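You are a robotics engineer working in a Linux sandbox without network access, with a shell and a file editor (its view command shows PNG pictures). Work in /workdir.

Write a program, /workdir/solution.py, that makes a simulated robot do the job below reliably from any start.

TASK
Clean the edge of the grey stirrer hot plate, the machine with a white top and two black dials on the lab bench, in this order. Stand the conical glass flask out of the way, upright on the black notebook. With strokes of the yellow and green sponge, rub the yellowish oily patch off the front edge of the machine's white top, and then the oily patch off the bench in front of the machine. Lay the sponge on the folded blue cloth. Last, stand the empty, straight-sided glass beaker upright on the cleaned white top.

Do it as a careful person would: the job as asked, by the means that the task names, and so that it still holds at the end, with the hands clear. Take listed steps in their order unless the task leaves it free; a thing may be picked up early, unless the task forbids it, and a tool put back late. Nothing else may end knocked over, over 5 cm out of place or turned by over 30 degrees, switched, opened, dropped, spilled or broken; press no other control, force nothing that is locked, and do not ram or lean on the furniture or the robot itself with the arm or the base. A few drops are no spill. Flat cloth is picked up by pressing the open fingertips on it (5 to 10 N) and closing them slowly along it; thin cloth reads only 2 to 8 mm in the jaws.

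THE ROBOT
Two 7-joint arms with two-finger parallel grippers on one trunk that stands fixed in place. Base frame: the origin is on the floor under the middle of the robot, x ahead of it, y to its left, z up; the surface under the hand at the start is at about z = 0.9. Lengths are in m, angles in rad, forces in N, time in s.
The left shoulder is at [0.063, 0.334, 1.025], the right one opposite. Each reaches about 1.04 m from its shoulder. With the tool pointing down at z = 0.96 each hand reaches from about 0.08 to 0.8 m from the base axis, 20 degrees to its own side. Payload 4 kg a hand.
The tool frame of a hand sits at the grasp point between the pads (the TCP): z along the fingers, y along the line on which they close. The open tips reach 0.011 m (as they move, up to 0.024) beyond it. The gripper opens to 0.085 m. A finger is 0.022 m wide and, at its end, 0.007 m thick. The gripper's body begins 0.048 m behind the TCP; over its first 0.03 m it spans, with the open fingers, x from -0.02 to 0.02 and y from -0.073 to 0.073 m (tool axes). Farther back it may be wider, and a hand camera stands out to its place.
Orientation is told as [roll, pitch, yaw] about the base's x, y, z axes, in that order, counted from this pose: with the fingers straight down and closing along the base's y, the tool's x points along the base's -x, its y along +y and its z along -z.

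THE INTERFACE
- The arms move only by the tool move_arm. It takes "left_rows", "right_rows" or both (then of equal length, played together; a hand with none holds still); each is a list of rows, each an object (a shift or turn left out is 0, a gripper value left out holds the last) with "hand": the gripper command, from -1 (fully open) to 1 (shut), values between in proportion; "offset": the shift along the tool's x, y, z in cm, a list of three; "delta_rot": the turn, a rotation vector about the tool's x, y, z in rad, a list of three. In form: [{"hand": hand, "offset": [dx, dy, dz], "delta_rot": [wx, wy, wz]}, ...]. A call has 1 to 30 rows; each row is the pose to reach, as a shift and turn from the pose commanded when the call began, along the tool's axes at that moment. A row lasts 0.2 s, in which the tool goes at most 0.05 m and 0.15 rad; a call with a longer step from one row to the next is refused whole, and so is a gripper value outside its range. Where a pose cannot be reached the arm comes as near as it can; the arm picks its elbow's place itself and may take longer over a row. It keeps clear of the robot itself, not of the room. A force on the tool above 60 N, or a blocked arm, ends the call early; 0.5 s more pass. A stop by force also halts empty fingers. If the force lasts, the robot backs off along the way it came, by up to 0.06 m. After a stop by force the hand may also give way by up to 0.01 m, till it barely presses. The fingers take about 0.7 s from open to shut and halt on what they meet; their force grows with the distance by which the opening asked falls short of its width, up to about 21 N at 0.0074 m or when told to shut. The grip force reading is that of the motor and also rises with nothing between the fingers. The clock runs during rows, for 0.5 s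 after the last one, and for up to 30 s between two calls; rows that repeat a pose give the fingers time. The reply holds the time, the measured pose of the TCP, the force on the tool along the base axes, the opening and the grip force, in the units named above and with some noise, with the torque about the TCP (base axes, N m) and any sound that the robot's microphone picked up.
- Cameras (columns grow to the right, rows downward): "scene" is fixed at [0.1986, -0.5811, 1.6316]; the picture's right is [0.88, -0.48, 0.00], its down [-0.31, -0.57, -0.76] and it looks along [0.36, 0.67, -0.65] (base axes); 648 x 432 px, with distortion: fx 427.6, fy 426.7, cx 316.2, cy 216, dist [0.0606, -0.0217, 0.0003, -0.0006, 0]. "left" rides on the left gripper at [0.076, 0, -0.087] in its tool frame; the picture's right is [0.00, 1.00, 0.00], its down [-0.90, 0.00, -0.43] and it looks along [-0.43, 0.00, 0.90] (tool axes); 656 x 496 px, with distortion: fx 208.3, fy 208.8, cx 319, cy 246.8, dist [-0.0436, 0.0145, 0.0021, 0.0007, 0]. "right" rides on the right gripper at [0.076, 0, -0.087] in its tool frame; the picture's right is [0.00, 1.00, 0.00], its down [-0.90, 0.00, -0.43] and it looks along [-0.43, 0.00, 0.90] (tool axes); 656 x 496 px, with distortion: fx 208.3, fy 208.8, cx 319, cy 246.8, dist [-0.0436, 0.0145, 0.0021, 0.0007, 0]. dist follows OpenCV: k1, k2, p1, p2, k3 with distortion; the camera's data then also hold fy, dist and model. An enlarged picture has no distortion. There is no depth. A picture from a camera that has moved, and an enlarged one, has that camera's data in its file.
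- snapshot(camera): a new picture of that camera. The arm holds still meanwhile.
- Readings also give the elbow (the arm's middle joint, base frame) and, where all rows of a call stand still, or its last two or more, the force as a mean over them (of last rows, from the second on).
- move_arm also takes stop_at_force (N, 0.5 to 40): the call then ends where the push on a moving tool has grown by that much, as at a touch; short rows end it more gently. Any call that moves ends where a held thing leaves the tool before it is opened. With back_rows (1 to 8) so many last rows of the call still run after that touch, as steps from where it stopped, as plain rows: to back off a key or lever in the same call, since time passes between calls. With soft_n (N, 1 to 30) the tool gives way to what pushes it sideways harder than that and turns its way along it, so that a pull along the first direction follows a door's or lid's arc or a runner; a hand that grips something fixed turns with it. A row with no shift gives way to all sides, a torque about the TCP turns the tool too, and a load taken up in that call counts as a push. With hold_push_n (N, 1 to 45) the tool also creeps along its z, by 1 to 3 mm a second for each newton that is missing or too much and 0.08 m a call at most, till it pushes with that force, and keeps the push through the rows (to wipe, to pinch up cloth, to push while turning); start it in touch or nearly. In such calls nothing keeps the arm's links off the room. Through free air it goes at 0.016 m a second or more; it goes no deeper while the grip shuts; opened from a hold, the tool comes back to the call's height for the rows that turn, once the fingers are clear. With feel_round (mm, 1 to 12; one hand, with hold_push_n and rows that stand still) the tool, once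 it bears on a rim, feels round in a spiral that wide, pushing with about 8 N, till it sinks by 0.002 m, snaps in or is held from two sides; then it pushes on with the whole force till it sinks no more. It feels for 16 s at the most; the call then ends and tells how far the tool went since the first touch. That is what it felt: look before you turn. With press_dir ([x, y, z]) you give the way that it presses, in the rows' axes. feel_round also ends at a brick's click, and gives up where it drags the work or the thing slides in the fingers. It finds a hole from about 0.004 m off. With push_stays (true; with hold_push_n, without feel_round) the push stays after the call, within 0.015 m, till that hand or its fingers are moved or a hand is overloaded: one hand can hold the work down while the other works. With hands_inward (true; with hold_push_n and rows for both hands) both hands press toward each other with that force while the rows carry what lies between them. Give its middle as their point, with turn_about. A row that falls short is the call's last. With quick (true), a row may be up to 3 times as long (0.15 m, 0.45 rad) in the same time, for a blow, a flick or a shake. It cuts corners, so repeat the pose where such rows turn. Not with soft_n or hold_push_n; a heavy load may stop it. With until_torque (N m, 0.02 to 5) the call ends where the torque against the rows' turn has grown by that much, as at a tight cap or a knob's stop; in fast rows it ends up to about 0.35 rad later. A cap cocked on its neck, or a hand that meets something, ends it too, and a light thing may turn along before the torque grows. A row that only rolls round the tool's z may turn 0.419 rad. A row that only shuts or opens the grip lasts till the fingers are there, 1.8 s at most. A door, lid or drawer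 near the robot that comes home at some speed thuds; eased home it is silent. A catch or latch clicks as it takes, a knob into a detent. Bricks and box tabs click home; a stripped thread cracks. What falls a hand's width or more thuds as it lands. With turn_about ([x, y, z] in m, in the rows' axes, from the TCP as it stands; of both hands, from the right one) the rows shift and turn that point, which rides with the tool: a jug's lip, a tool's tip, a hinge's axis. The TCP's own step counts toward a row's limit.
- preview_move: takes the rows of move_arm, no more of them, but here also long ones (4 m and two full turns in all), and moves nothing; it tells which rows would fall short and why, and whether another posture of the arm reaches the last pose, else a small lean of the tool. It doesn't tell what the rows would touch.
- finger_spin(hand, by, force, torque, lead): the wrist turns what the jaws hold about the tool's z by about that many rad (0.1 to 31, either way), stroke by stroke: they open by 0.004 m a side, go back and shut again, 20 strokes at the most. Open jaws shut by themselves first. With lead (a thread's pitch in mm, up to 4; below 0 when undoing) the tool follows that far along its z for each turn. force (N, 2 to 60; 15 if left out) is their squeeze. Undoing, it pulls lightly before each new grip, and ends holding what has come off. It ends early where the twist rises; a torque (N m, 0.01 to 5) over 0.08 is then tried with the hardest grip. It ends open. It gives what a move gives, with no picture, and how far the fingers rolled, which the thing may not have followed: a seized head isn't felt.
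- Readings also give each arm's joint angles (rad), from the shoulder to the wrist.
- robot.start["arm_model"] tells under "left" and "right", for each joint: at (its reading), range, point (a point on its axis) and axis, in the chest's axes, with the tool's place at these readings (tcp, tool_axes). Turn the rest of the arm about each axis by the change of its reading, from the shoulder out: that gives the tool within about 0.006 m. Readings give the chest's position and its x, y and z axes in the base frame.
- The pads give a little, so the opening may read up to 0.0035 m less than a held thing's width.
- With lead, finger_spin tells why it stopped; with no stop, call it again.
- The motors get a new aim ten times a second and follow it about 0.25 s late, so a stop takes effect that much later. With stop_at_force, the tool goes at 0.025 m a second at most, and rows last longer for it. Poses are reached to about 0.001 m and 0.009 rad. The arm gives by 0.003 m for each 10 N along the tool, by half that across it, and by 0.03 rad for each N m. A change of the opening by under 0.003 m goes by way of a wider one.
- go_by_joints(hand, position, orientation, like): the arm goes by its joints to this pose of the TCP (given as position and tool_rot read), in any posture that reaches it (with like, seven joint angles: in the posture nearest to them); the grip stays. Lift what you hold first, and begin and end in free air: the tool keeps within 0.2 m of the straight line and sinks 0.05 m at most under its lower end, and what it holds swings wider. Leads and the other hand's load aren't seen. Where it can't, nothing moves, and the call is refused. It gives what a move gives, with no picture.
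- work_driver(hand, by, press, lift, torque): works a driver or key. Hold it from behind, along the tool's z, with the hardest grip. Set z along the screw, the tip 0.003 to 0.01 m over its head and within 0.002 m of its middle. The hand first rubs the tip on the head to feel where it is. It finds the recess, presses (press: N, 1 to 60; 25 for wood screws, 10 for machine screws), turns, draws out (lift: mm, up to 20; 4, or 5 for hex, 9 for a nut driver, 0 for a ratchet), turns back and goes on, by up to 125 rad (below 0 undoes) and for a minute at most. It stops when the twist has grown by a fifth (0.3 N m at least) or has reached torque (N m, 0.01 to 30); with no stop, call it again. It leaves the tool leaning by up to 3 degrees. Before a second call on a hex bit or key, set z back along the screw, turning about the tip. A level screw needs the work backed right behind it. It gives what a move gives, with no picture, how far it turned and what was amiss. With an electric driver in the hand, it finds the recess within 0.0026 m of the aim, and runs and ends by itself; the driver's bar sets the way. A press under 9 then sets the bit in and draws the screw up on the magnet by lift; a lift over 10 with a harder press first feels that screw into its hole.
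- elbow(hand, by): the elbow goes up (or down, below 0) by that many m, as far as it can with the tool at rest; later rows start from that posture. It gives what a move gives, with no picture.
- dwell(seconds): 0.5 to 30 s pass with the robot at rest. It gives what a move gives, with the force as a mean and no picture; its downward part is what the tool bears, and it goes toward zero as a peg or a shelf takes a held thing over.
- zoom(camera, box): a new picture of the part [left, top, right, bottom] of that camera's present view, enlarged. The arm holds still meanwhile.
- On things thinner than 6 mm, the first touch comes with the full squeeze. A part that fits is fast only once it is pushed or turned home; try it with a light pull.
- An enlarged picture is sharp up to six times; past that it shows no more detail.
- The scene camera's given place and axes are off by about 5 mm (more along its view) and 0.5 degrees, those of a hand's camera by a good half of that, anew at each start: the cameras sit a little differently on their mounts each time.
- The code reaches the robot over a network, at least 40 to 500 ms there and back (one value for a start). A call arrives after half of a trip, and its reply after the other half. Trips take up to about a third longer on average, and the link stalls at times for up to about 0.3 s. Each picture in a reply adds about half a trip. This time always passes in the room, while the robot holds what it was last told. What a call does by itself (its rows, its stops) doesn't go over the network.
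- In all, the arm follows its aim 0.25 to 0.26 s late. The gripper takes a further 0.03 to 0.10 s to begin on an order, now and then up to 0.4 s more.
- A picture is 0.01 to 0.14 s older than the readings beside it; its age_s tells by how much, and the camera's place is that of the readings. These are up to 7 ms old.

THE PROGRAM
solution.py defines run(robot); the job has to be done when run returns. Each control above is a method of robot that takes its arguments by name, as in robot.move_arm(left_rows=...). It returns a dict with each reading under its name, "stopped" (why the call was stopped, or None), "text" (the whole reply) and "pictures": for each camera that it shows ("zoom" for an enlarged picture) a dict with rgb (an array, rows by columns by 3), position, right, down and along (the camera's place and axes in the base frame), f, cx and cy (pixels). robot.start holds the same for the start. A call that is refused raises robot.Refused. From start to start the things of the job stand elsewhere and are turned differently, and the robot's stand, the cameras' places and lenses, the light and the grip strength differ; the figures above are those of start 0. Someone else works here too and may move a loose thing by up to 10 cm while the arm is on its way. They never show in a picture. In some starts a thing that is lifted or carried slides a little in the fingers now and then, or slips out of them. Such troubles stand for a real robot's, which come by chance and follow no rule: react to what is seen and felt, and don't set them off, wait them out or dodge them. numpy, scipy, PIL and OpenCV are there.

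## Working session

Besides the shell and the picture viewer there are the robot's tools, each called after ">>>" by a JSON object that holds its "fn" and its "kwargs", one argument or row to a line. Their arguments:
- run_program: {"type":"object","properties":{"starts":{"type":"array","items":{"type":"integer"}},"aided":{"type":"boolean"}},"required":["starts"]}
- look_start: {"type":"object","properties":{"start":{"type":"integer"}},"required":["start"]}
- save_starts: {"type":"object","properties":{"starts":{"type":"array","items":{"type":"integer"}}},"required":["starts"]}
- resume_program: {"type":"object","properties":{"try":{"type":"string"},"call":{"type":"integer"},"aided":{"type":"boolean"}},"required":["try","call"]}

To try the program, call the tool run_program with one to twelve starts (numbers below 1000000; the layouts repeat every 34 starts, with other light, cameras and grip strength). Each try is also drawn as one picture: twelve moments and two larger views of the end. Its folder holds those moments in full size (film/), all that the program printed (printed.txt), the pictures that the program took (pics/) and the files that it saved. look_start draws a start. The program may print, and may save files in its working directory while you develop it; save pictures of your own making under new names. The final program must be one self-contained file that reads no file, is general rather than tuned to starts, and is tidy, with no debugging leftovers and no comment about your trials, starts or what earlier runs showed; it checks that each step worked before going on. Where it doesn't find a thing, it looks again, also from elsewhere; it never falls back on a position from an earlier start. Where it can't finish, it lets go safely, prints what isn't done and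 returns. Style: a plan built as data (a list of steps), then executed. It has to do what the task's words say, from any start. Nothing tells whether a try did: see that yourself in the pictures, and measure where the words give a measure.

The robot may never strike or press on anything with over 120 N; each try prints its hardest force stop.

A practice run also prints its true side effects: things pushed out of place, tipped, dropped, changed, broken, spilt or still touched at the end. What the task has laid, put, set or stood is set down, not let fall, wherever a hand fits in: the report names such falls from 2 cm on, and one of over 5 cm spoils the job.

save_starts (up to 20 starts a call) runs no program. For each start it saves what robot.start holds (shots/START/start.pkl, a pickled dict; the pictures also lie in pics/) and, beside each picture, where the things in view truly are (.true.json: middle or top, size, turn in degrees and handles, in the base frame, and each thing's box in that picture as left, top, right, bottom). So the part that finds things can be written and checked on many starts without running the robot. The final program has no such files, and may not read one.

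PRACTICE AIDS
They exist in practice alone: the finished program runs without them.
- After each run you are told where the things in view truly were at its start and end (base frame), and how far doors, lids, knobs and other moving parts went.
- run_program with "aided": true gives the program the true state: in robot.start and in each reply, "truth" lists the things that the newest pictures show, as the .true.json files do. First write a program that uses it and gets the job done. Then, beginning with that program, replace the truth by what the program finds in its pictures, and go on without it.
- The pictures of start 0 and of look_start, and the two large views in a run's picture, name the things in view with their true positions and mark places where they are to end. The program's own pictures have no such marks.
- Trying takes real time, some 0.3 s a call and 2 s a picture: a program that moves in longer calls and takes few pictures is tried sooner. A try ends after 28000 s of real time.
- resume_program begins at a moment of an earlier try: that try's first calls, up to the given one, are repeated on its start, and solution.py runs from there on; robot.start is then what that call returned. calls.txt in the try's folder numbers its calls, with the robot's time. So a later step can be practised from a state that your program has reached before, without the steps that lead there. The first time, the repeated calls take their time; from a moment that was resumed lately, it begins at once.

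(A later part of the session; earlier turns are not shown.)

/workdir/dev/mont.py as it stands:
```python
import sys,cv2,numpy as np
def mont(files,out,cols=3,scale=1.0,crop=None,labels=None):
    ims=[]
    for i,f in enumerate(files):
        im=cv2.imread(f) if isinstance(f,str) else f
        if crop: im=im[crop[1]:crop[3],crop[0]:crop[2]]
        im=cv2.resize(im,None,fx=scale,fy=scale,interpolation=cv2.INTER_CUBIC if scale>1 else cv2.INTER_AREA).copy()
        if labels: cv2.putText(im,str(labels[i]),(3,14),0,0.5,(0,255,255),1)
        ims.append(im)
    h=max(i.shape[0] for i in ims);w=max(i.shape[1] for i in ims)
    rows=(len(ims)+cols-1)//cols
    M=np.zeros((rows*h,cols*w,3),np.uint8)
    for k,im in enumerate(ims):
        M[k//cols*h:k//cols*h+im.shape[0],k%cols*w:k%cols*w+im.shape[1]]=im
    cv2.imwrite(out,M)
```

View /workdir/dev/m1.png

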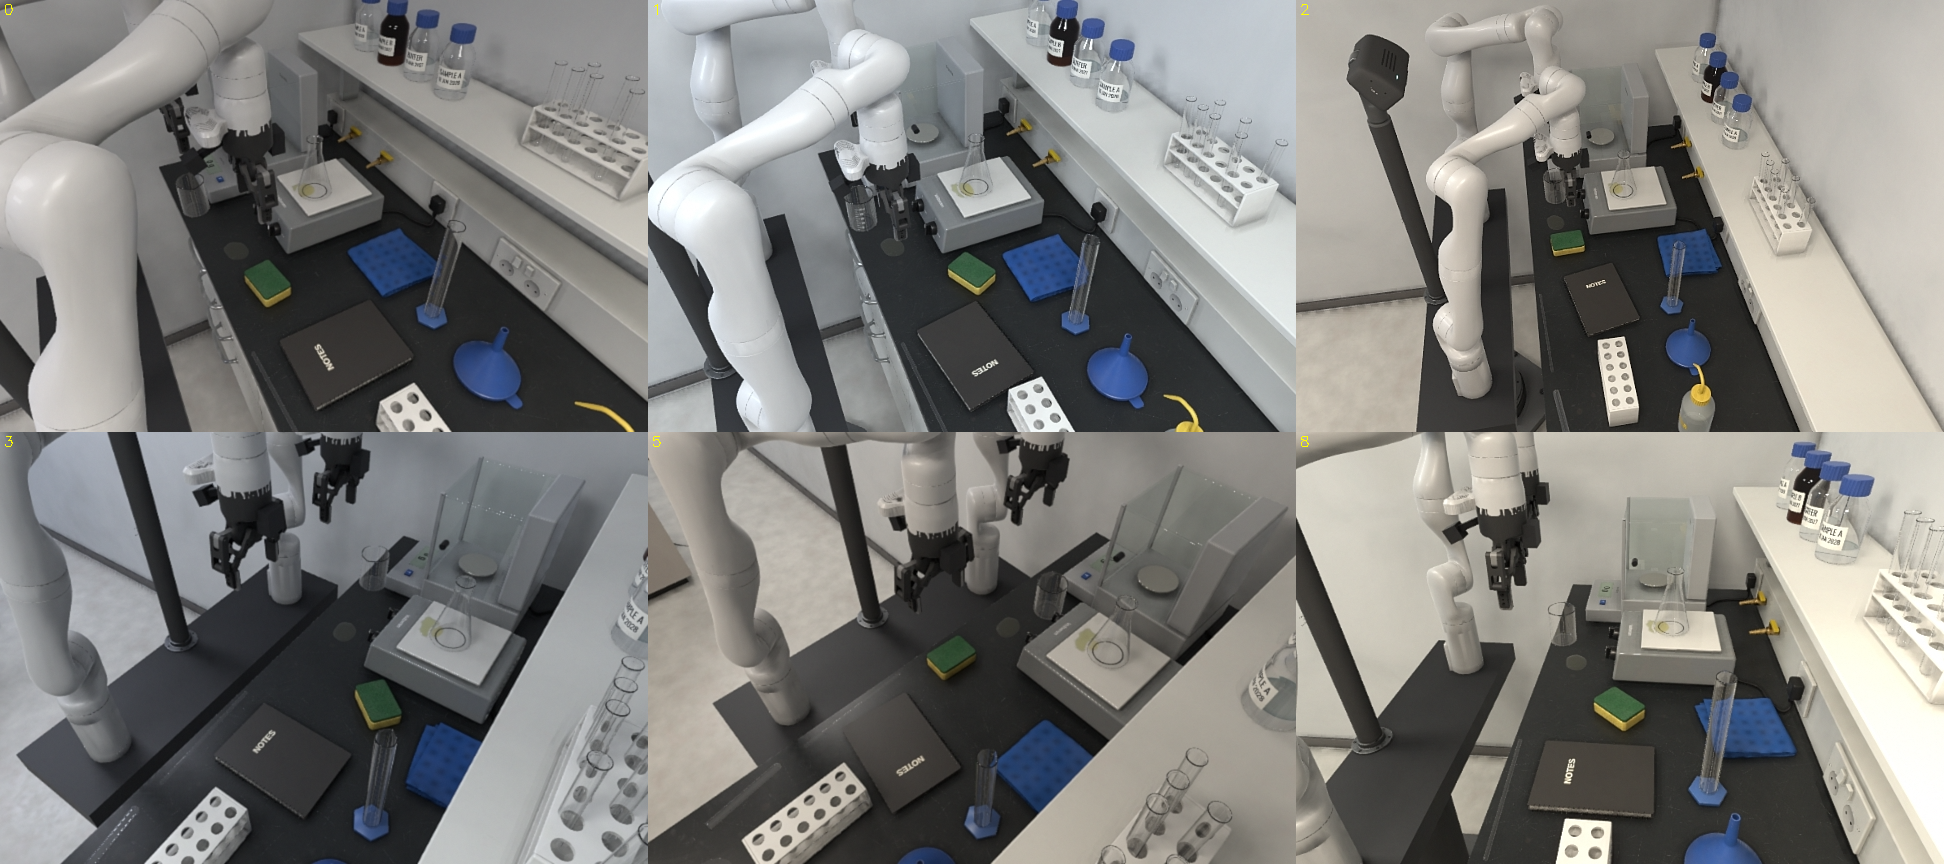

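View /workdir/dev/m2.png

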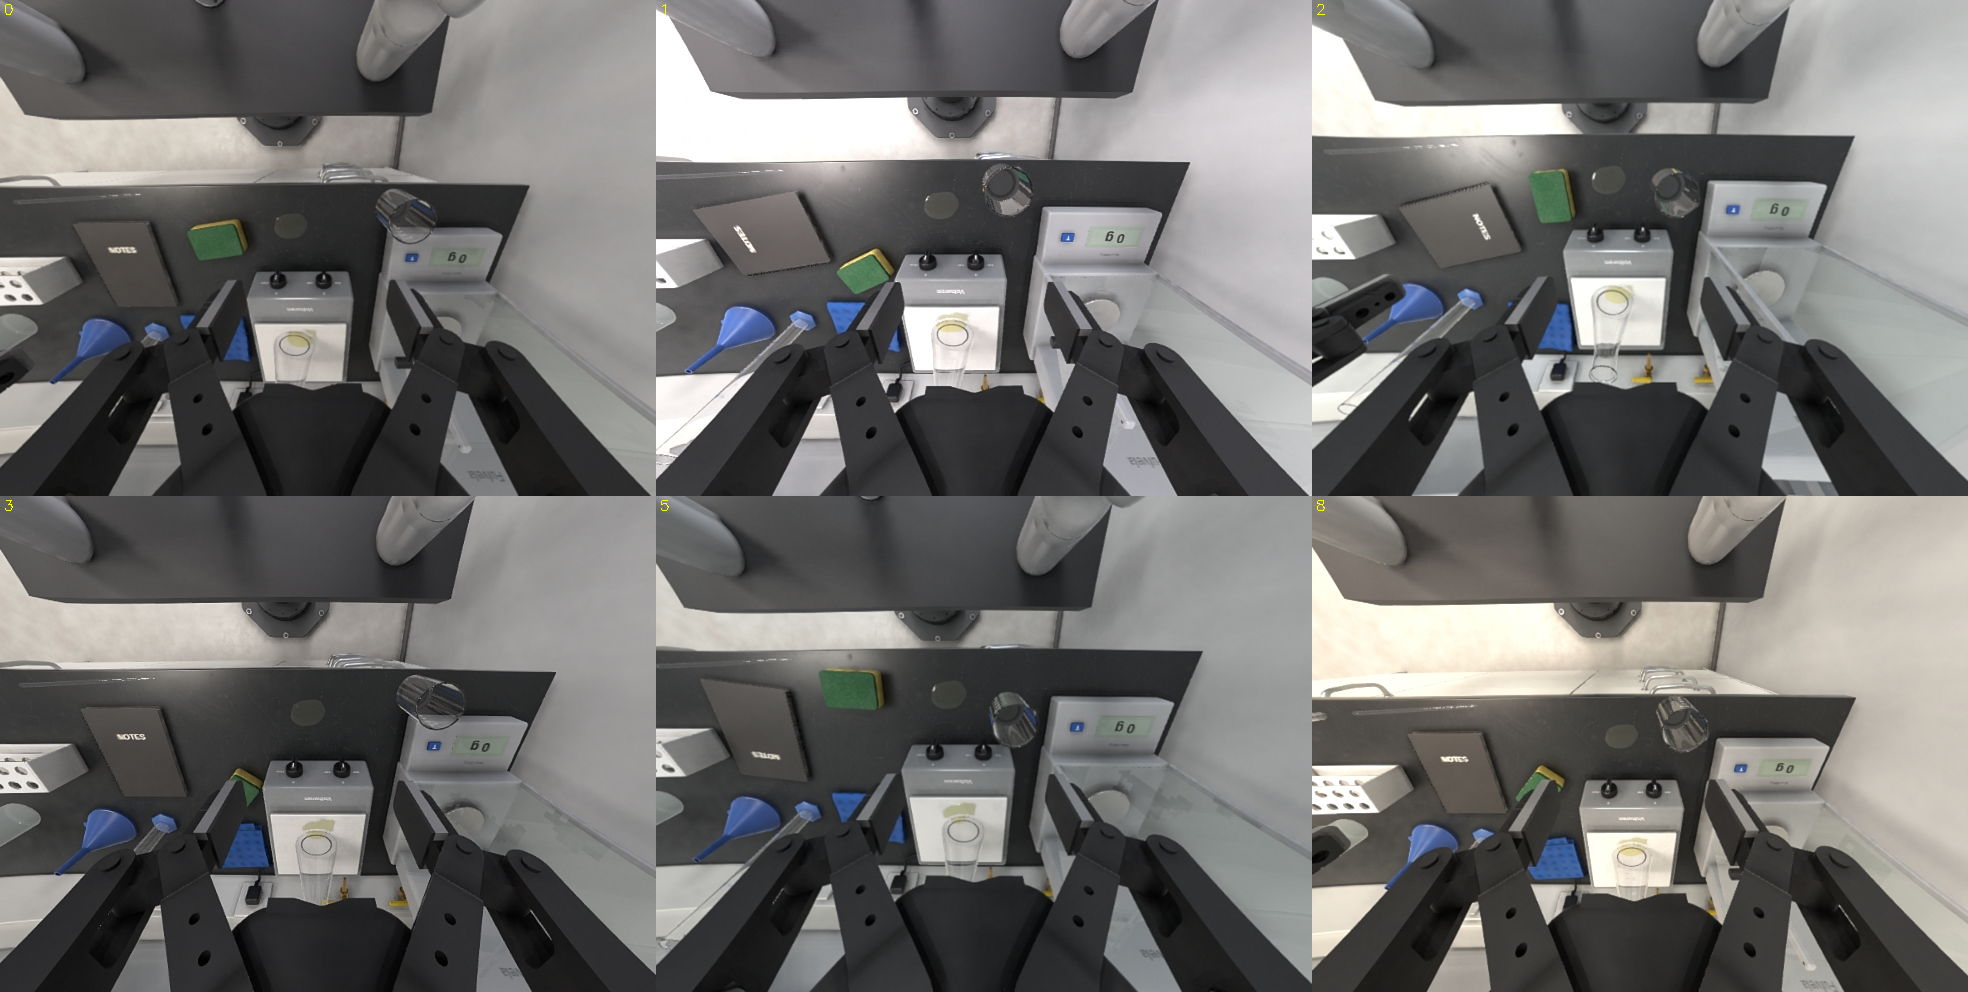

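```bash
cd /workdir; cat > dev/geo.py <<'E'
import pickle,numpy as np,cv2,json
def load(s): return pickle.load(open(f'/workdir/shots/{s}/start.pkl','rb'))
def things(s):
    T={}
    for c in ['scene','left','right']:
        for t in json.load(open(f'/workdir/shots/{s}/pics/000_{c}.true.json'))['things']:
            T[t['name']]=t
    return T
def origin(s):
    T=things(s); p=T['stirrer plate stir dial']['pivot']
    return np.array([p[0]+0.146,p[1]+0.045,0])   # middle of the white top
def ray(p,uv):
    K=np.array([[p['f'],0,p['cx']],[0,p.get('fy',p['f']),p['cy']],[0,0,1]])
    n=cv2.undistortPoints(np.array(uv,float).reshape(-1,1,2),K,np.array(p.get('dist',np.zeros(5)),float)).reshape(-1,2)
    d=n[:,:1]*np.array(p['right'])+n[:,1:]*np.array(p['down'])+np.array(p['along'])
    return d/np.linalg.norm(d,axis=1,keepdims=True)
def tri(os,ds):
    A=0;b=0
    for o,d in zip(os,ds):
        P=np.eye(3)-np.outer(d,d);A=A+P;b=b+P@o
    x=np.linalg.solve(A,b)
    return x,[round(float(np.linalg.norm(np.cross(x-o,d))),4) for o,d in zip(os,ds)]
def onz(p,uv,z):
    d=ray(p,uv);o=np.array(p['position']);return o+d*((z-o[2])/d[:,2:])
E
cd dev; python3 -c "
from geo import *
def T(obs):
    os=[];ds=[]
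    for s,uv in obs:
        p=load(s)['pictures']['scene'];os.append(p['position']-origin(s));ds.append(ray(p,uv)[0])
    return tri(os,ds)
print('shelf corner',T([(0,(299,34)),(1,(324,23)),(2,(360,50)),(8,(438,56))]))
print('tap',T([(0,(367,166)),(1,(386,168)),(2,(384,177)),(8,(455,200))]))
print('funnel top',T([(0,(504,330)),(1,(481,337)),(2,(396,321))]))
print('cyl top',T([(0,(457,228)),(1,(443,241)),(2,(381,245)),(8,(429,246))]))
for s in range(24):
    p=load(s)['pictures'];print(s,origin(s),[(c,p[c]['rgb'].shape[:2],p[c]['f'],p[c]['cx'],p[c]['cy']) for c in ('scene','left')],(p['left']['position']-load(s)['left_position']).round(4),p['left']['along'])
"
```

```text
shelf corner (array([0.15629788, 0.4198668 , 1.22277996]), [0.0127, 0.0106, 0.0075, 0.0079])
tap (array([0.18156458, 0.06483339, 0.96202596]), [0.0107, 0.0107, 0.0085, 0.0046])
funnel top (array([ 0.05416321, -0.52593513,  1.02287792]), [0.0092, 0.0087, 0.0067])
cyl top (array([ 0.0424596 , -0.38657351,  1.1477125 ]), [0.0091, 0.0079, 0.0087, 0.001])
0 [0.628 0.17  0.   ] [('scene', (432, 648), 427.6, 316.2, 216.0), ('left', (496, 656), 208.3, 319.0, 246.8)] [-0.0768 -0.0001  0.0871] [ 0.431   0.0014 -0.9023]
1 [0.628 0.07  0.   ] [('scene', (432, 648), 583.0, 316.2, 216.0), ('left', (496, 656), 208.3, 319.0, 246.8)] [-0.0765 -0.0004  0.0869] [ 4.308e-01  7.000e-04 -9.025e-01]
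2 [0.578 0.12  0.   ] [('scene', (432, 648), 583.0, 316.2, 216.0), ('left', (496, 656), 208.3, 319.0, 246.8)] [-0.076  -0.0005  0.0868] [ 4.309e-01  4.000e-04 -9.024e-01]
3 [0.628 0.17  0.   ] [('scene', (432, 648), 484.6, 316.2, 216.0), ('left', (496, 656), 208.3, 319.0, 246.8)] [-0.0762 -0.0005  0.087 ] [ 0.4303  0.0017 -0.9027]
4 [0.628 0.12  0.   ] [('scene', (432, 648), 445.9, 316.2, 216.0), ('left', (496, 656), 208.3, 319.0, 246.8)] [-0.0769  0.0001  0.0867] [ 4.318e-01  2.000e-04 -9.020e-01]
5 [0.578 0.17  0.   ] [('scene', (432, 648), 472.3, 316.2, 216.0), ('left', (496, 656), 208.3, 319.0, 246.8)] [-0.0758  0.0002  0.0868] [ 4.288e-01 -2.000e-04 -9.034e-01]
6 [0.578 0.12  0.   ] [('scene', (432, 648), 429.3, 316.2, 216.0), ('left', (496, 656), 208.3, 319.0, 246.8)] [-0.0765  0.      0.0868] [ 4.312e-01 -3.000e-04 -9.023e-01]
7 [0.578 0.12  0.   ] [('scene', (432, 648), 448.4, 316.2, 216.0), ('left', (496, 656), 208.3, 319.0, 246.8)] [-0.0762  0.0004  0.087 ] [ 4.300e-01  5.000e-04 -9.028e-01]
8 [0.678 0.17  0.   ] [('scene', (432, 648), 444.6, 316.2, 216.0), ('left', (496, 656), 208.3, 319.0, 246.8)] [-0.0766  0.0003  0.0872] [ 4.307e-01 -7.000e-04 -9.025e-01]
9 [0.578 0.17  0.   ] [('scene', (432, 648), 583.0, 316.2, 216.0), ('left', (496, 656), 208.3, 319.0, 246.8)] [-0.0759  0.0003  0.0868] [ 4.293e-01  2.000e-04 -9.032e-01]
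10 [0.578 0.07  0.   ] [('scene', (432, 648), 444.5, 316.2, 216.0), ('left', (496, 656), 208.3, 319.0, 246.8)] [-0.0761 -0.0008  0.0869] [ 4.312e-01 -3.000e-04 -9.022e-01]
11 [0.678 0.17  0.   ] [('scene', (432, 648), 413.4, 316.2, 216.0), ('left', (496, 656), 208.3, 319.0, 246.8)] [-0.0761 -0.0004  0.0867] [ 4.310e-01 -2.000e-04 -9.024e-01]
12 [0.628 0.07  0.   ] [('scene', (432, 648), 464.4, 316.2, 216.0), ('left', (496, 656), 208.3, 319.0, 246.8)] [-0.0766  0.0001  0.087 ] [ 0.4291  0.001  -0.9032]
13 [0.628 0.07  0.   ] [('scene', (432, 648), 488.9, 316.2, 216.0), ('left', (496, 656), 208.3, 319.0, 246.8)] [-0.0772 -0.0002  0.087 ] [ 4.296e-01 -4.000e-04 -9.030e-01]
14 [0.628 0.12  0.   ] [('scene', (432, 648), 413.4, 316.2, 216.0), ('left', (496, 656), 208.3, 319.0, 246.8)] [-0.076   0.0005  0.087 ] [ 4.302e-01  4.000e-04 -9.027e-01]
15 [0.628 0.12  0.   ] [('scene', (432, 648), 583.0, 316.2, 216.0), ('left', (496, 656), 208.3, 319.0, 246.8)] [-0.0756  0.0002  0.087 ] [ 0.4317 -0.     -0.902 ]
16 [0.578 0.07  0.   ] [('scene', (432, 648), 452.5, 316.2, 216.0), ('left', (496, 656), 208.3, 319.0, 246.8)] [-0.0761 -0.0002  0.0869] [ 4.301e-01 -8.000e-04 -9.027e-01]
17 [0.628 0.12  0.   ] [('scene', (432, 648), 430.0, 316.2, 216.0), ('left', (496, 656), 208.3, 319.0, 246.8)] [-0.077  -0.0004  0.0867] [ 0.4304  0.0011 -0.9027]
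18 [0.578 0.12  0.   ] [('scene', (432, 648), 436.3, 316.2, 216.0), ('left', (496, 656), 208.3, 319.0, 246.8)] [-0.0765 -0.0002  0.0866] [ 4.309e-01 -8.000e-04 -9.024e-01]
19 [0.628 0.12  0.   ] [('scene', (432, 648), 467.1, 316.2, 216.0), ('left', (496, 656), 208.3, 319.0, 246.8)] [-0.0767  0.0006  0.0869] [ 4.299e-01 -7.000e-04 -9.029e-01]
20 [0.578 0.17  0.   ] [('scene', (432, 648), 448.4, 316.2, 216.0), ('left', (496, 656), 208.3, 319.0, 246.8)] [-0.0766 -0.0001  0.087 ] [ 4.295e-01  5.000e-04 -9.031e-01]
21 [0.628 0.17  0.   ] [('scene', (432, 648), 421.1, 316.2, 216.0), ('left', (496, 656), 208.3, 319.0, 246.8)] [-0.0764 -0.0007  0.087 ] [ 4.298e-01  1.000e-04 -9.029e-01]
22 [0.678 0.12  0.   ] [('scene', (432, 648), 504.8, 316.2, 216.0), ('left', (496, 656), 208.3, 319.0, 246.8)] [-0.0768 -0.0001  0.0868] [ 4.310e-01  4.000e-04 -9.024e-01]
23 [0.678 0.17  0.   ] [('scene', (432, 648), 445.5, 316.2, 216.0), ('left', (496, 656), 208.3, 319.0, 246.8)] [-0.0762 -0.0005  0.0871] [ 4.296e-01  9.000e-04 -9.030e-01]
```

```bash
cd /workdir; cat > dev/base.py <<'E'
import pickle
import numpy as np
import cv2
from scipy.spatial.transform import Rotation as Rot

DOWN = np.diag([-1.0, 1.0, -1.0])
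UP = np.array([0, 0, 1.0])
SHOULDER = {"left": np.array([0.063, 0.334, 1.025]), "right": np.array([0.063, -0.334, 1.025])}

def attitude(yaw=0.0, lean=0.0):
    return Rot.from_euler("yz", [-lean, yaw]).as_matrix() @ DOWN

def project(pic, pts):
    d = np.asarray(pts, float) - pic["position"]
    z = np.maximum(d @ pic["along"], 1e-3)
    x, y = d @ pic["right"] / z, d @ pic["down"] / z
    if pic.get("dist") is not None:
        k1, k2, p1, p2, k3 = pic["dist"]
        r = np.minimum(x * x + y * y, 6.0)
        g = 1 + r * (k1 + r * (k2 + r * k3))
        x, y = x * g + 2 * p1 * x * y + p2 * (r + 2 * x * x), y * g + p1 * (r + 2 * y * y) + 2 * p2 * x * y
    return np.stack([pic["cx"] + pic["f"] * x, pic["cy"] + pic.get("fy", pic["f"]) * y], -1)

class Rig:
    def __init__(self, robot):
        self.robot, self.now = robot, robot.start
        self.truth = {}
        self.pics = {}
        self.note(robot.start)
    def note(self, r):
        if "left_position" in r: self.now = r
        self.pics.update(r.get("pictures") or {})
        t = r.get("truth")
        if t:
            if isinstance(t, dict): t = t.get("things", [])
            for x in t: self.truth[x["name"]] = x
        return r
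    def pose(self, h):
        return np.array(self.now[h + "_position"]), Rot.from_euler("xyz", self.now[h + "_tool_rot"]).as_matrix() @ DOWN
    def rows(self, h, way, step=0.04, turn=0.12, grip=None):
        p0, R0 = self.pose(h)
        p, R, out = p0, R0, []
        for q, S in way:
            q = np.asarray(q, float)
            S = R if S is None else S
            w = Rot.from_matrix(R.T @ S).as_rotvec()
            n = int(max(1, np.ceil(np.linalg.norm(q - p) / step), np.ceil(np.linalg.norm(w) / turn)))
            for i in range(1, n + 1):
                row = {"offset": (R0.T @ (p + (q - p) * i / n - p0) * 100).tolist(),
                       "delta_rot": Rot.from_matrix(R0.T @ R @ Rot.from_rotvec(w * i / n).as_matrix()).as_rotvec().tolist()}
                if grip is not None: row["hand"] = grip
                out.append(row)
            p, R = q, S
        return out
    def move(self, h, way, step=0.04, turn=0.12, grip=None, **kw):
        r = self.note(self.robot.move_arm(**{h + "_rows": self.rows(h, way, step, turn, grip)}, **kw))
        self.say(h, r, np.round(way[-1][0], 4))
        return r
    def say(self, h, r, extra=""):
        print(r["clock"], h, extra, r[h + "_position"], r[h + "_tool_rot"], "F", r[h + "_ft_force"], "T", r[h + "_torque"], "w", r[h + "_grip_width"], r[h + "_grasp_force"], r["stopped"])
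    def grip(self, h, g, n=1):
        r = self.note(self.robot.move_arm(**{h + "_rows": [{"hand": g}] * n}))
        self.say(h, r, "grip")
        return r
    def snap(self, cam, tag=None):
        r = self.note(self.robot.snapshot(camera=cam))
        p = r["pictures"][cam]
        if tag: self.keep(tag, p)
        return p
    def keep(self, tag, p):
        cv2.imwrite(f"x_{tag}.png", p["rgb"][..., ::-1])
        pickle.dump(({k: v for k, v in p.items() if k != "rgb"}, dict(self.truth), {k: v for k, v in self.now.items() if k not in ("pictures", "truth")}), open(f"x_{tag}.pkl", "wb"))
    def zoom(self, cam, c, rad, tag=None):
        p = self.snap(cam)
        pts = np.array(c) + rad * np.vstack([np.eye(3), -np.eye(3)])
        uv = project(p, pts)
        H, W = p["rgb"].shape[:2]
        box = [int(max(0, uv[:, 0].min())), int(max(0, uv[:, 1].min())), int(min(W, uv[:, 0].max())), int(min(H, uv[:, 1].max()))]
        r = self.note(self.robot.zoom(camera=cam, box=box))
        z = r["pictures"]["zoom"]
        print("zoom", box, {k: (v if k != "rgb" else v.shape) for k, v in z.items()})
        if tag: self.keep(tag, z); self.keep(tag + "_full", p)
        return z
E
cat dev/base.py > solution.py; cat >> solution.py <<'E'

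def run(robot):
    g = Rig(robot)
    print(type(robot.start.get("truth")), list(g.truth))
    T = g.truth
    fl = np.array(T["conical flask"]["centre"]); bk = np.array(T["lab beaker"]["centre"]); nb = np.array(T["notebook"]["centre"])
    g.zoom("scene", fl, 0.1, "scene_flask")
    g.zoom("scene", bk, 0.08, "scene_beaker")
    r = g.move("left", [([bk[0] + 0.02, bk[1], 1.2], attitude(0, 0.0)), ([bk[0], bk[1], 1.06], attitude(0, 0.0))])
    print(r["text"], list(r), list(r["pictures"]))
    g.zoom("left", bk, 0.08, "left_beaker")
    g.move("left", [([bk[0], bk[1], 1.2], None), ([0.26, 0.36, 1.27], attitude(-0.3, 0.2))])
    g.zoom("left", fl, 0.1, "left_flask")
    d = fl - SHOULDER["right"]; yaw = np.arctan2(d[1], d[0])
    R = attitude(yaw, 0.7)
    neck = np.array([fl[0], fl[1], 1.125])
    g.move("right", [(neck - 0.09 * R[:, 2], R)])
    g.zoom("right", fl, 0.09, "right_flask")
    g.move("right", [(neck, R)], step=0.015)
    g.zoom("scene", neck, 0.2, "scene_hand")
    g.grip("right", 1)
    g.move("right", [(neck + 0.03 * UP, R)], step=0.01)
    g.say("right", g.note(robot.dwell(seconds=1)))
    g.snap("right", "held")
    R2 = attitude(0.2, 0.7)
    g.move("right", [([nb[0], nb[1], 1.155], R2), ([nb[0], nb[1], 1.05], R2)], step=0.025)
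    r = g.move("right", [([nb[0], nb[1], 1.025], R2)], step=0.002, stop_at_force=3)
    print(r["text"])
    g.say("right", g.note(robot.dwell(seconds=1)))
    g.grip("right", -1)
    g.move("right", [(g.pose("right")[0] - 0.09 * R2[:, 2], R2)], step=0.02)
    g.say("right", g.note(robot.dwell(seconds=1)))
    g.zoom("right", nb + 0.08 * UP, 0.09, "right_flask_nb")
    g.move("right", [(g.pose("right")[0] + 0.08 * UP, R2), ([fl[0] - 0.02, fl[1], 1.14], attitude(0.3, 0.35))])
    g.zoom("right", [fl[0] + 0.02, fl[1], 1.0], 0.12, "right_plate")
    g.zoom("left", [fl[0] + 0.02, fl[1], 1.0], 0.12, "left_plate")
    g.zoom("left", [fl[0] - 0.22, fl[1], 0.9], 0.12, "left_patch")
E
```

```text
(no output)
```

>>> {"fn": "run_program", "kwargs": {
  "starts": [5],
  "aided": true
}}

```text
start 5: the program ran to its end; ended at 52 s after 35 calls; force stops 0; side effects: none; picture: runs/003_start5/film.png
truly, at the start (base frame, m): conical flask middle [0.572, 0.177, 1.072], turned -5.0 degrees; notebook middle [0.408, -0.238, 0.906], turned -98.0 degrees; sponge middle [0.314, -0.02, 0.916]; folded cleaning cloth middle [0.64, -0.06, 0.91], turned 90.0 degrees; lab beaker middle [0.356, 0.262, 0.947], turned -49.0 degrees; plate top [0.578, 0.17, 1.0], turned -90.0 degrees; lab balance side door middle [0.518, 0.339, 1.091], slid to 0.0 (shut 0.0, open 0.108); stirrer plate heat dial middle [0.421, 0.215, 0.95], turned to 270.0 degrees (shut 270.0, open 0.0); stirrer plate stir dial middle [0.421, 0.125, 0.95], turned to 0.0 degrees (shut 0.0, open 180.0); lab balance tare button middle [0.373, 0.378, 0.951], slid to -0.0 (shut 0.0, open 0.002); measuring cylinder middle [0.618, -0.22, 1.025], turned -90.0 degrees; stirring rod middle [0.268, -0.25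, 0.903], turned -87.0 degrees; stirrer plate middle [0.562, 0.17, 0.95], turned -90.0 degrees; balance pan middle [0.518, 0.44, 0.993], turned 90.0 degrees; lab balance middle [0.493, 0.44, 1.055], turned -90.0 degrees; test tube rack middle [0.428, -0.44, 0.937], turned -90.0 degrees
truly, at the end (base frame, m): conical flask middle [0.407, -0.239, 0.985], turned -38.0 degrees; notebook middle [0.408, -0.238, 0.906], turned -98.0 degrees; sponge middle [0.314, -0.02, 0.916]; folded cleaning cloth middle [0.64, -0.06, 0.91], turned 90.0 degrees; lab beaker middle [0.356, 0.262, 0.947], turned -49.0 degrees; plate top [0.578, 0.17, 1.0], turned -90.0 degrees; lab balance side door middle [0.518, 0.339, 1.091], slid to 0.0 (shut 0.0, open 0.108); stirrer plate middle [0.562, 0.17, 0.95], turned -90.0 degrees; stirrer plate heat dial middle [0.421, 0.215, 0.95], turned to 270.0 degrees (shut 270.0, open 0.0); stirrer plate stir dial middle [0.421, 0.125, 0.95], turned to 0.0 degrees (shut 0.0, open 180.0); lab balance middle [0.493, 0.44, 1.055], turned -90.0 degrees; balance pan middle [0.518, 0.44, 0.993], turned 90.0 degrees; right lab bench gas tap middle [0.808, 0.226, 0.984], turned to 0.0 degrees (shut 0.0, open 88.0); buffer bottle middle [0.838, 0.18, 1.288], turned -70.0 degrees; lab balance tare button middle [0.373, 0.378, 0.951], slid to -0.0 (shut 0.0, open 0.002); stirrer plate cord middle [0.76, 0.058, 0.909]
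truly, parts that move: lab balance side door slides from 0 (shut) to 108 (open) mm: 0 at the start, 0 to 0 on the way, 0 at the end; stirrer plate heat dial turns from 270 (shut) to 0 (open) degrees: 270 at the start, 270 to 270 on the way, 270 at the end; stirrer plate stir dial turns from 0 (shut) to 180 (open) degrees: 0 at the start, 0 to 0 on the way, 0 at the end; lab balance tare button slides from 0 (shut) to 2 (open) mm: -0 at the start, -0 to -0 on the way, -0 at the end; top lab bench drawer slides from 0 (shut) to 525 (open) mm: 0 at the start, 0 to 0 on the way, 0 at the end; right lab bench gas tap turns from 0 (shut) to 88 (open) degrees: 0 at the start, 0 to 0 on the way, 0 at the end
left_joint angles: [0.983, -0.457, 0.487, 1.398, 0.272, 1.937, 3.054]
left_elbow: [-0.0371, 0.4858, 1.404]
right_position: [0.4082, -0.2377, 1.039]
right_tool_rot: [0.004, -0.698, 0.197]
right_ft_force: [-0.5, -1.0, 0.1]
right_torque: [0.01, 0.0, -0.04]
right_grip_width: 0.0364
right_grasp_force: 20.0
right_joint angles: [0.459, -0.274, 0.101, 2.356, 0.335, 0.382, 2.719]
right_elbow: [-0.036, -0.3849, 1.429]
right joints allow a turn about the tool's z of: [5.934, -1.396]
chest position: [0.0001, 0.0001, 1.0247]
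chest axes: [[1.0, 0.0, 0.0], [0.0, 1.0, 0.0], [0.0, 0.0, 1.0]]
stopped in row 8 (right hand): the force on the tool changed by as much as was asked; the commanded pose now lies on the row's line, as far along as the tool got
35.5 right  [0.4083, -0.2378, 1.039] [0.005, -0.7, 0.195] F [0.6, 0.0, 1.1] T [0.06, -0.01, 0.03] w 0.0364 20.2 None
37.0 right grip [0.4083, -0.2377, 1.039] [0.005, -0.7, 0.195] F [0.6, 0.2, -0.1] T [0.02, 0.02, 0.01] w 0.0851 0.0 None
39.0 right [ 0.3515 -0.2492  1.1078] [0.3516, -0.2485, 1.1074] [0.0, -0.698, 0.201] F [1.0, 0.4, 0.2] T [0.02, 0.03, -0.04] w 0.0851 0.0 None
41.0 right  [0.3515, -0.2488, 1.1072] [-0.002, -0.696, 0.201] F [0.2, 0.4, 0.0] T [-0.02, 0.03, -0.02] w 0.0851 0.0 None
zoom [227, 108, 397, 278] {'position': array([ 0.2391, -0.2721,  1.1253]), 'right': array([-0.1984,  0.9801, -0.001 ]), 'down': array([0.4096, 0.0839, 0.9084]), 'along': array([ 0.8904,  0.1799, -0.4181]), 'f': 601.1, 'cx': 349.3, 'cy': 411.1, 'age_s': 0.047, 'rgb': (502, 656, 3)}
47.3 right [0.552 0.177 1.14 ] [0.5501, 0.1769, 1.1389] [0.0, -0.353, 0.309] F [0.0, 0.1, -0.9] T [0.03, 0.01, 0.01] w 0.0851 0.1 None
zoom [197, 91, 399, 309] {'position': array([0.4524, 0.1458, 1.1949]), 'right': array([-0.3019,  0.9534, -0.0012]), 'down': array([0.6666, 0.212 , 0.7147]), 'along': array([ 0.6815,  0.2149, -0.6995]), 'f': 466.6, 'cx': 377.3, 'cy': 360.8, 'age_s': 0.027, 'rgb': (502, 656, 3)}
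zoom [250, 275, 334, 354] {'position': array([0.1756, 0.3859, 1.3406]), 'right': array([0.3001, 0.9539, 0.0023]), 'down': array([ 0.7613, -0.2409,  0.6021]), 'along': array([ 0.5749, -0.179 , -0.7985]), 'f': 1306.0, 'cx': 499.9, 'cy': -176.6, 'age_s': 0.032, 'rgb': (502, 656, 3)}
zoom [213, 163, 304, 250] {'position': array([0.1756, 0.3859, 1.3406]), 'right': array([0.3001, 0.9539, 0.0023]), 'down': array([ 0.7613, -0.2409,  0.602 ]), 'along': array([ 0.5748, -0.179 , -0.7985]), 'f': 1179.9, 'cx': 676.5, 'cy': 483.5, 'age_s': 0.049, 'rgb': (502, 656, 3)}
```

```bash
cd /workdir; ls runs/003_start5 runs/003_start5/pics; grep -v '^zoom' runs/003_start5/printed.txt | cut -c1-420 | head -50; cd dev; python3 -c "
from mont import *
N=['scene_flask','scene_beaker','left_beaker','left_flask','right_flask','scene_hand','held','right_flask_nb','right_plate','left_plate','left_patch','left_beaker_full']
mont([f'../runs/003_start5/x_{s}.png' for s in N],'m1.png',4,0.75,labels=N)"
```

```text
runs/003_start5:
calls.txt
film
film.png
pics
printed.txt
solution.py
x_held.pkl
x_held.png
x_left_beaker.pkl
x_left_beaker.png
x_left_beaker_full.pkl
x_left_beaker_full.png
x_left_flask.pkl
x_left_flask.png
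x_left_flask_full.pkl
x_left_flask_full.png
x_left_patch.pkl
x_left_patch.png
x_left_patch_full.pkl
x_left_patch_full.png
x_left_plate.pkl
x_left_plate.png
x_left_plate_full.pkl
x_left_plate_full.png
x_right_flask.pkl
x_right_flask.png
x_right_flask_full.pkl
x_right_flask_full.png
x_right_flask_nb.pkl
x_right_flask_nb.png
x_right_flask_nb_full.pkl
x_right_flask_nb_full.png
x_right_plate.pkl
x_right_plate.png
x_right_plate_full.pkl
x_right_plate_full.png
x_scene_beaker.pkl
x_scene_beaker.png
x_scene_beaker_full.pkl
x_scene_beaker_full.png
x_scene_flask.pkl
x_scene_flask.png
x_scene_flask_full.pkl
x_scene_flask_full.png
x_scene_hand.pkl
x_scene_hand.png
x_scene_hand_full.pkl
x_scene_hand_full.png

runs/003_start5/pics:
000_left.json
000_left.png
000_right.json
000_right.png
000_scene.json
000_scene.png
001_scene.json
001_scene.png
002_zoom.json
002_zoom.png
003_scene.json
003_scene.png
004_zoom.json
004_zoom.png
006_left.json
006_left.png
007_zoom.json
007_zoom.png
010_left.json
010_left.png
011_zoom.json
011_zoom.png
013_right.json
013_right.png
014_zoom.json
014_zoom.png
017_scene.json
017_scene.png
018_zoom.json
018_zoom.png
023_right.json
023_right.png
032_right.json
032_right.png
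033_zoom.json
033_zoom.png
037_right.json
037_right.png
038_zoom.json
038_zoom.png
039_left.json
039_left.png
040_zoom.json
040_zoom.png
041_left.json
041_left.png
042_zoom.json
042_zoom.png
<class 'list'> ['conical flask', 'notebook', 'sponge', 'folded cleaning cloth', 'lab beaker', 'plate', 'lab balance side door', 'stirrer plate heat dial', 'stirrer plate stir dial', 'lab balance tare button', 'measuring cylinder', 'stirring rod', 'stirrer plate', 'balance pan', 'lab balance', 'test tube rack']
5.0 left [0.356 0.262 1.06 ] [0.3552, 0.2625, 1.0596] [0.0, 0.002, 0.002] F [-0.4, 0.1, 0.8] T [0.02, -0.02, 0.0] w 0.085 0.0 None
clock: 5.0
left_position: [0.3552, 0.2625, 1.0596]
left_tool_rot: [0.0, 0.002, 0.002]
left_ft_force: [-0.4, 0.1, 0.8]
left_torque: [0.02, -0.02, 0.0]
left_grip_width: 0.085
left_grasp_force: 0.0
left_joint angles: [0.424, -0.01, 0.202, 1.826, 0.002, 1.326, 2.92]
left_elbow: [0.0602, 0.3381, 1.449]
right_position: [0.3654, -0.089, 1.2011]
right_tool_rot: [0.0, 0.0, 0.0]
right_ft_force: [0.2, -0.1, -0.1]
right_torque: [0.0, -0.01, 0.01]
right_grip_width: 0.0852
right_grasp_force: 0.1
right_joint angles: [0.632, 0.201, -0.045, 1.134, 0.009, 1.806, 2.47]
right_elbow: [0.1313, -0.286, 1.4367]
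left joints allow a turn about the tool's z of: [0.0, -5.934]
chest position: [0.0, 0.0001, 1.0247]
chest axes: [[1.0, 0.0, 0.0001], [0.0, 1.0, 0.0], [-0.0001, 0.0, 1.0]] ['stopped', 'text', 'clock', 'left_position', 'left_tool_rot', 'left_ft_force', 'left_torque', 'left_grip_width', 'left_grasp_force', 'left_joint angles', 'left_elbow', 'right_position', 'right_tool_rot', 'right_ft_force', 'right_torque', 'right_grip_width', 'right_grasp_force', 'right_joint angles', 'right_elbow', "left joints allow a turn about 
9.2 left [0.26 0.36 1.27] [0.2632, 0.3586, 1.2712] [0.0, -0.206, -0.307] F [0.7, -0.5, -1.2] T [0.03, 0.0, 0.0] w 0.085 0.1 None
13.5 right [0.5311 0.1359 1.1938] [0.532, 0.1346, 1.1928] [-0.005, -0.694, 0.79] F [-0.3, 0.5, 0.2] T [0.0, 0.05, -0.03] w 0.0852 0.0 None
17.1 right [0.572 0.177 1.125] [0.5713, 0.1799, 1.1266] [-0.001, -0.703, 0.789] F [-0.4, 0.1, 0.5] T [0.0, 0.01, -0.02] w 0.0852 0.1 None
20.9 right grip [0.5718, 0.1791, 1.1257] [0.007, -0.703, 0.782] F [0.7, -0.2, 0.5] T [0.02, -0.04, -0.01] w 0.0364 20.4 None
22.5 right [0.572 0.177 1.155] [0.5711, 0.1763, 1.1558] [-0.004, -0.704, 0.791] F [-0.1, 0.6, -1.9] T [-0.02, -0.02, -0.02] w 0.0364 20.4 None
24.5 right  [0.5714, 0.1763, 1.1556] [-0.004, -0.704, 0.791] F [0.7, -0.2, -1.2] T [-0.02, 0.03, 0.02] w 0.0364 19.7 None
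30.8 right [ 0.408 -0.238  1.05 ] [0.4078, -0.2376, 1.05] [0.002, -0.7, 0.197] F [-0.4, -0.1, -1.5] T [0.0, -0.02, 0.01] w 0.0364 20.1 None
33.5 right [ 0.408 -0.238  1.025] [0.4082, -0.2377, 1.039] [0.004, -0.698, 0.197] F [-0.5, -1.0, 0.1] T [0.01, 0.0, -0.04] w 0.0364 20.0 stopped in row 8 (right hand): the force on the tool changed by as much as was asked; the commanded pose now lies on the row's line, as far along as the tool got
clock: 33.5
left_position: [0.2632, 0.3581, 1.2711]
left_tool_rot: [0.004, -0.202, -0.306]
left_ft_force: [0.1, -0.4, -0.2]
left_torque: [-0.03, -0.05, 0.01]
left_grip_width: 0.085
left_grasp_force: 0.0
left_joint angles: [0.983, -0.457, 0.487, 1.398, 0.272, 1.937, 3.054]
left_elbow: [-0.0371, 0.4858, 1.404]
right_position: [0.4082, -0.2377, 1.039]
right_tool_rot: [0.004, -0.698, 0.197]
right_ft_force: [-0.5, -1.0, 0.1]
right_torque: [0.01, 0.0, -0.04]
right_grip_width: 0.0364
right_grasp_force: 20.0
right_joint angles: [0.459, -0.274, 0.101, 2.356, 0.335, 0.382, 2.719]
right_elbow: [-0.036, -0.3849, 1.429]
right joints allow a turn about the tool's z of: [5.934, -1.396]
chest position: [0.0001, 0.0001, 1.0247]
chest axes: [[1.0, 0.0, 0.0], [0.0, 1.0, 0.0], [0.0, 0.0, 1.0]]
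```

View /workdir/dev/m1.png

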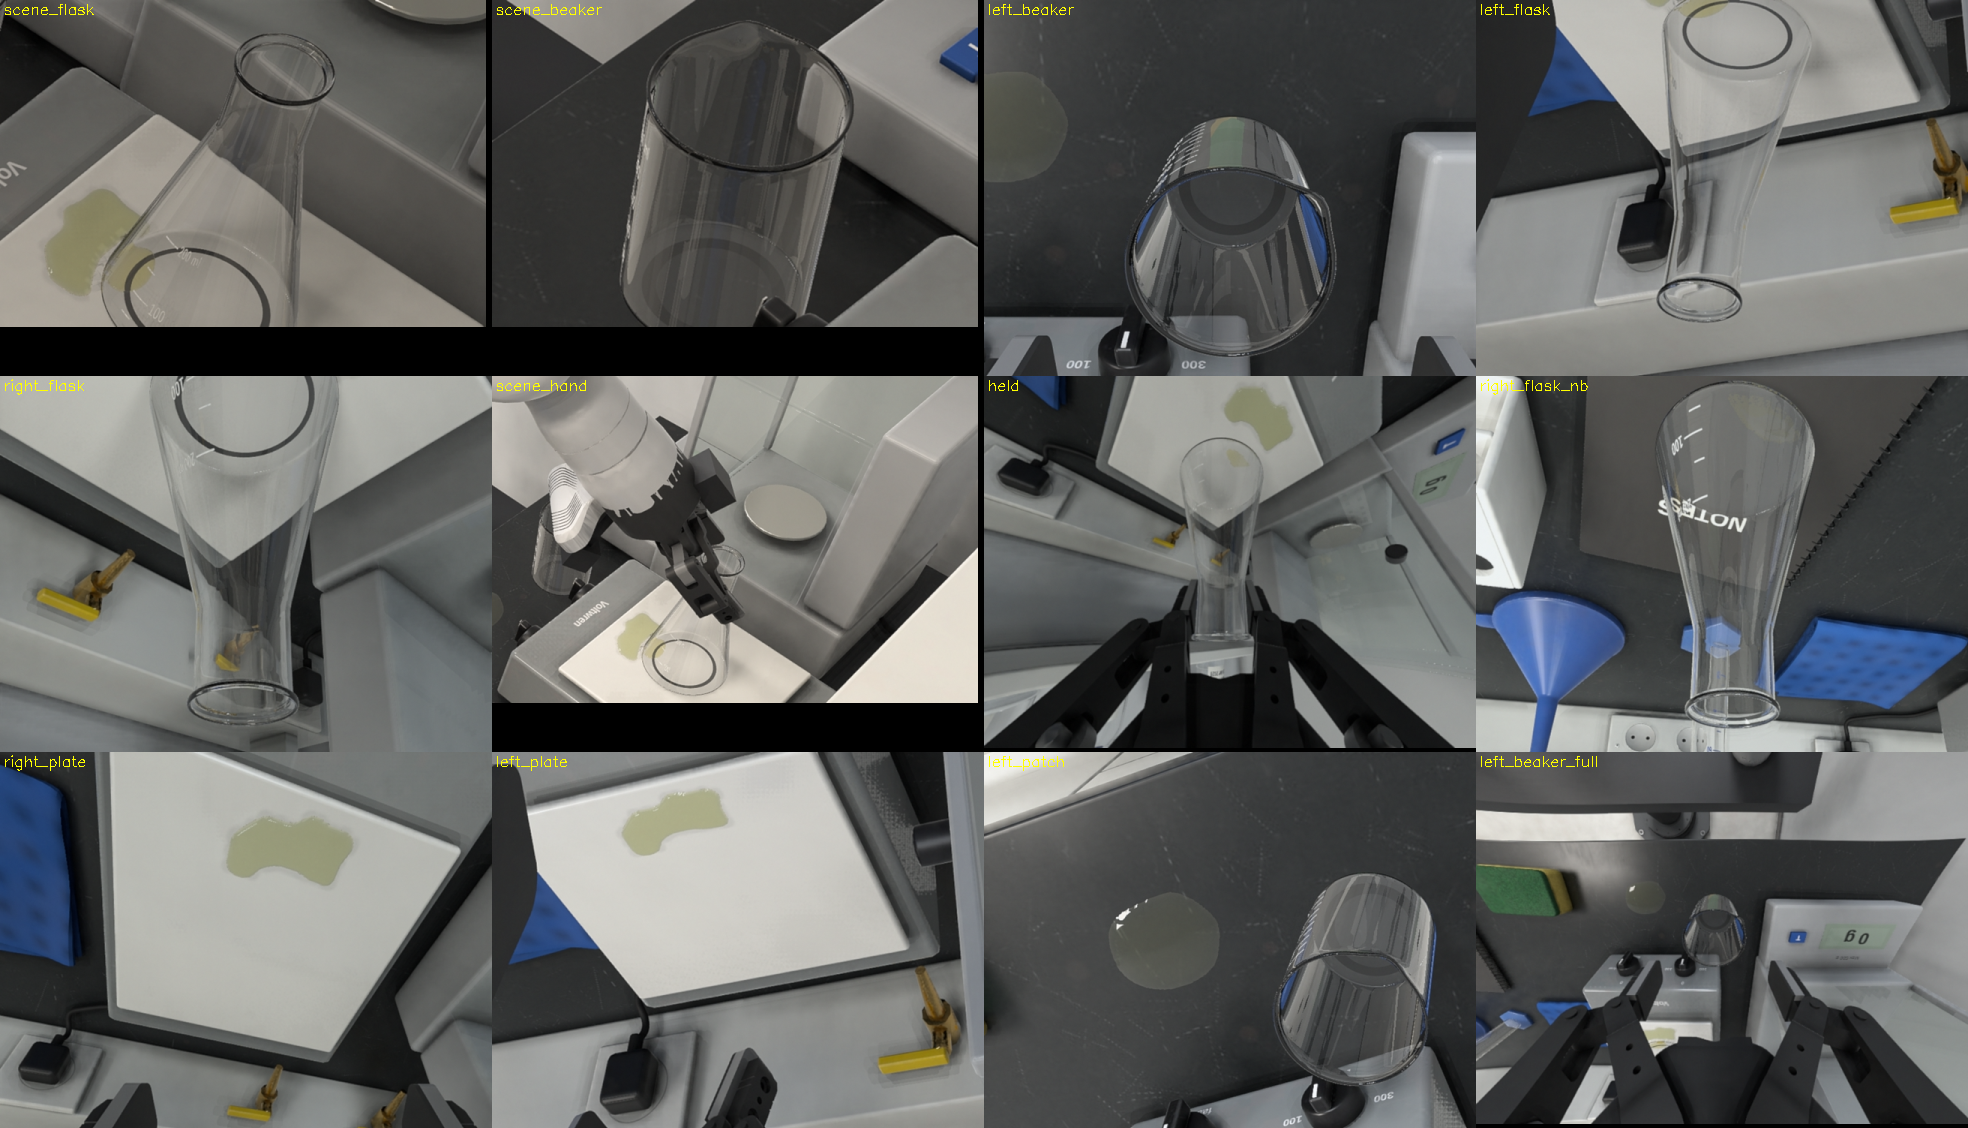

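```bash
cd /workdir; cat >> dev/base.py <<'E'

def att(heading, lean):
    return Rot.from_euler("zyz", [np.pi, -lean, heading]).as_matrix() @ DOWN
def azim(h, p):
    d = np.asarray(p) - SHOULDER[h]; return np.arctan2(d[1], d[0])
def wrap(a, per=2*np.pi): return (a + per / 2) % per - per / 2
E
cat dev/base.py > solution.py; cat >> solution.py <<'E'

def run(robot):
    g = Rig(robot)
    T = g.truth
    C = lambda n: np.array(T[n]["centre"])
    p = T['stirrer plate stir dial']['pivot']; plate = np.array([p[0]+0.146,p[1]+0.045,1.0])
    g.move("left", [([0.28, 0.36, 1.25], att(-np.pi/2, 0)), ([0.25, 0.38, 1.28], att(0, 0.0))], turn=0.14)
    g.move("right", [([0.38, -0.12, 1.25], att(np.pi/2, 0)), ([0.40, -0.12, 1.28], att(0, 0.26))], turn=0.14)
    g.snap("right", "survey"); g.snap("left", "survey_left")
    fl = C("conical flask"); nb = C("notebook")
    R = att(azim("right", fl), 0.7)
    neck = np.array([fl[0], fl[1], 1.125])
    g.move("right", [(neck - 0.09 * R[:, 2], R)])
    g.zoom("right", fl, 0.1, "right_flask")
    g.move("right", [(neck, R)], step=0.015)
    g.grip("right", 1)
    g.move("right", [(neck + 0.03 * UP, R)], step=0.01)
    g.snap("right", "held")
    R2 = att(0.2, 0.7)
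    g.move("right", [([nb[0], nb[1], 1.155], R2), ([nb[0], nb[1], 1.05], R2)], step=0.025)
    r = g.move("right", [([nb[0], nb[1], 1.025], R2)], step=0.002, stop_at_force=3)
    g.grip("right", -1)
    g.move("right", [(g.pose("right")[0] - 0.09 * R2[:, 2], R2)], step=0.02)
    g.zoom("right", nb + 0.08 * UP, 0.09, "right_flask_nb")
    sp = C("sponge"); c = np.array(T["sponge"]["corners"]); e = max([c[1]-c[0], c[2]-c[1]], key=lambda v: np.hypot(*v[:2]))
    az = azim("right", sp); hd = az + wrap(np.arctan2(e[1], e[0]) - az, np.pi)
    L = 0.45
    R = att(hd, L)
    q = np.array([sp[0], sp[1], 0.928])
    g.move("right", [(g.pose("right")[0] + 0.03 * UP, R2), ([sp[0], sp[1], 1.14], R), (q - 0.1 * R[:, 2], R)])
    g.zoom("right", sp, 0.08, "sponge")
    g.move("right", [(q, R)], step=0.015)
    g.grip("right", 1)
    g.zoom("scene", q + 0.08 * UP, 0.17, "scene_sponge")
    g.move("right", [(q + 0.15 * UP, R)], step=0.02)
    patch = plate + [-0.05, 0, 0]
    hd = azim("right", patch); R = att(hd, L); f = np.array([np.cos(hd), np.sin(hd), 0])
    view = patch + 0.09 * UP - 0.12 * f
    g.move("right", [(view, R)])
    g.zoom("right", patch, 0.08, "patch0")
    for k, F in enumerate([5, 5, 10]):
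        g.move("right", [(patch + 0.045 * UP, R)])
        g.move("right", [(patch + 0.015 * UP, R)], step=0.003, stop_at_force=3)
        p0 = g.pose("right")[0]; y = np.array([0, 0.04, 0])
        r = g.move("right", [(p0 + y, R), (p0 - y, R), (p0, R)], step=0.01, hold_push_n=F, press_dir=(R.T @ -UP).tolist())
        print(r["text"].split("\n")[-2:])
        if k == 2: g.zoom("scene", patch + 0.03 * UP, 0.1, "scene_wipe")
        g.move("right", [(patch + 0.06 * UP, R), (view, R)])
        g.zoom("right", patch, 0.08, f"patch{k+1}")
E
```

```text
(no output)
```

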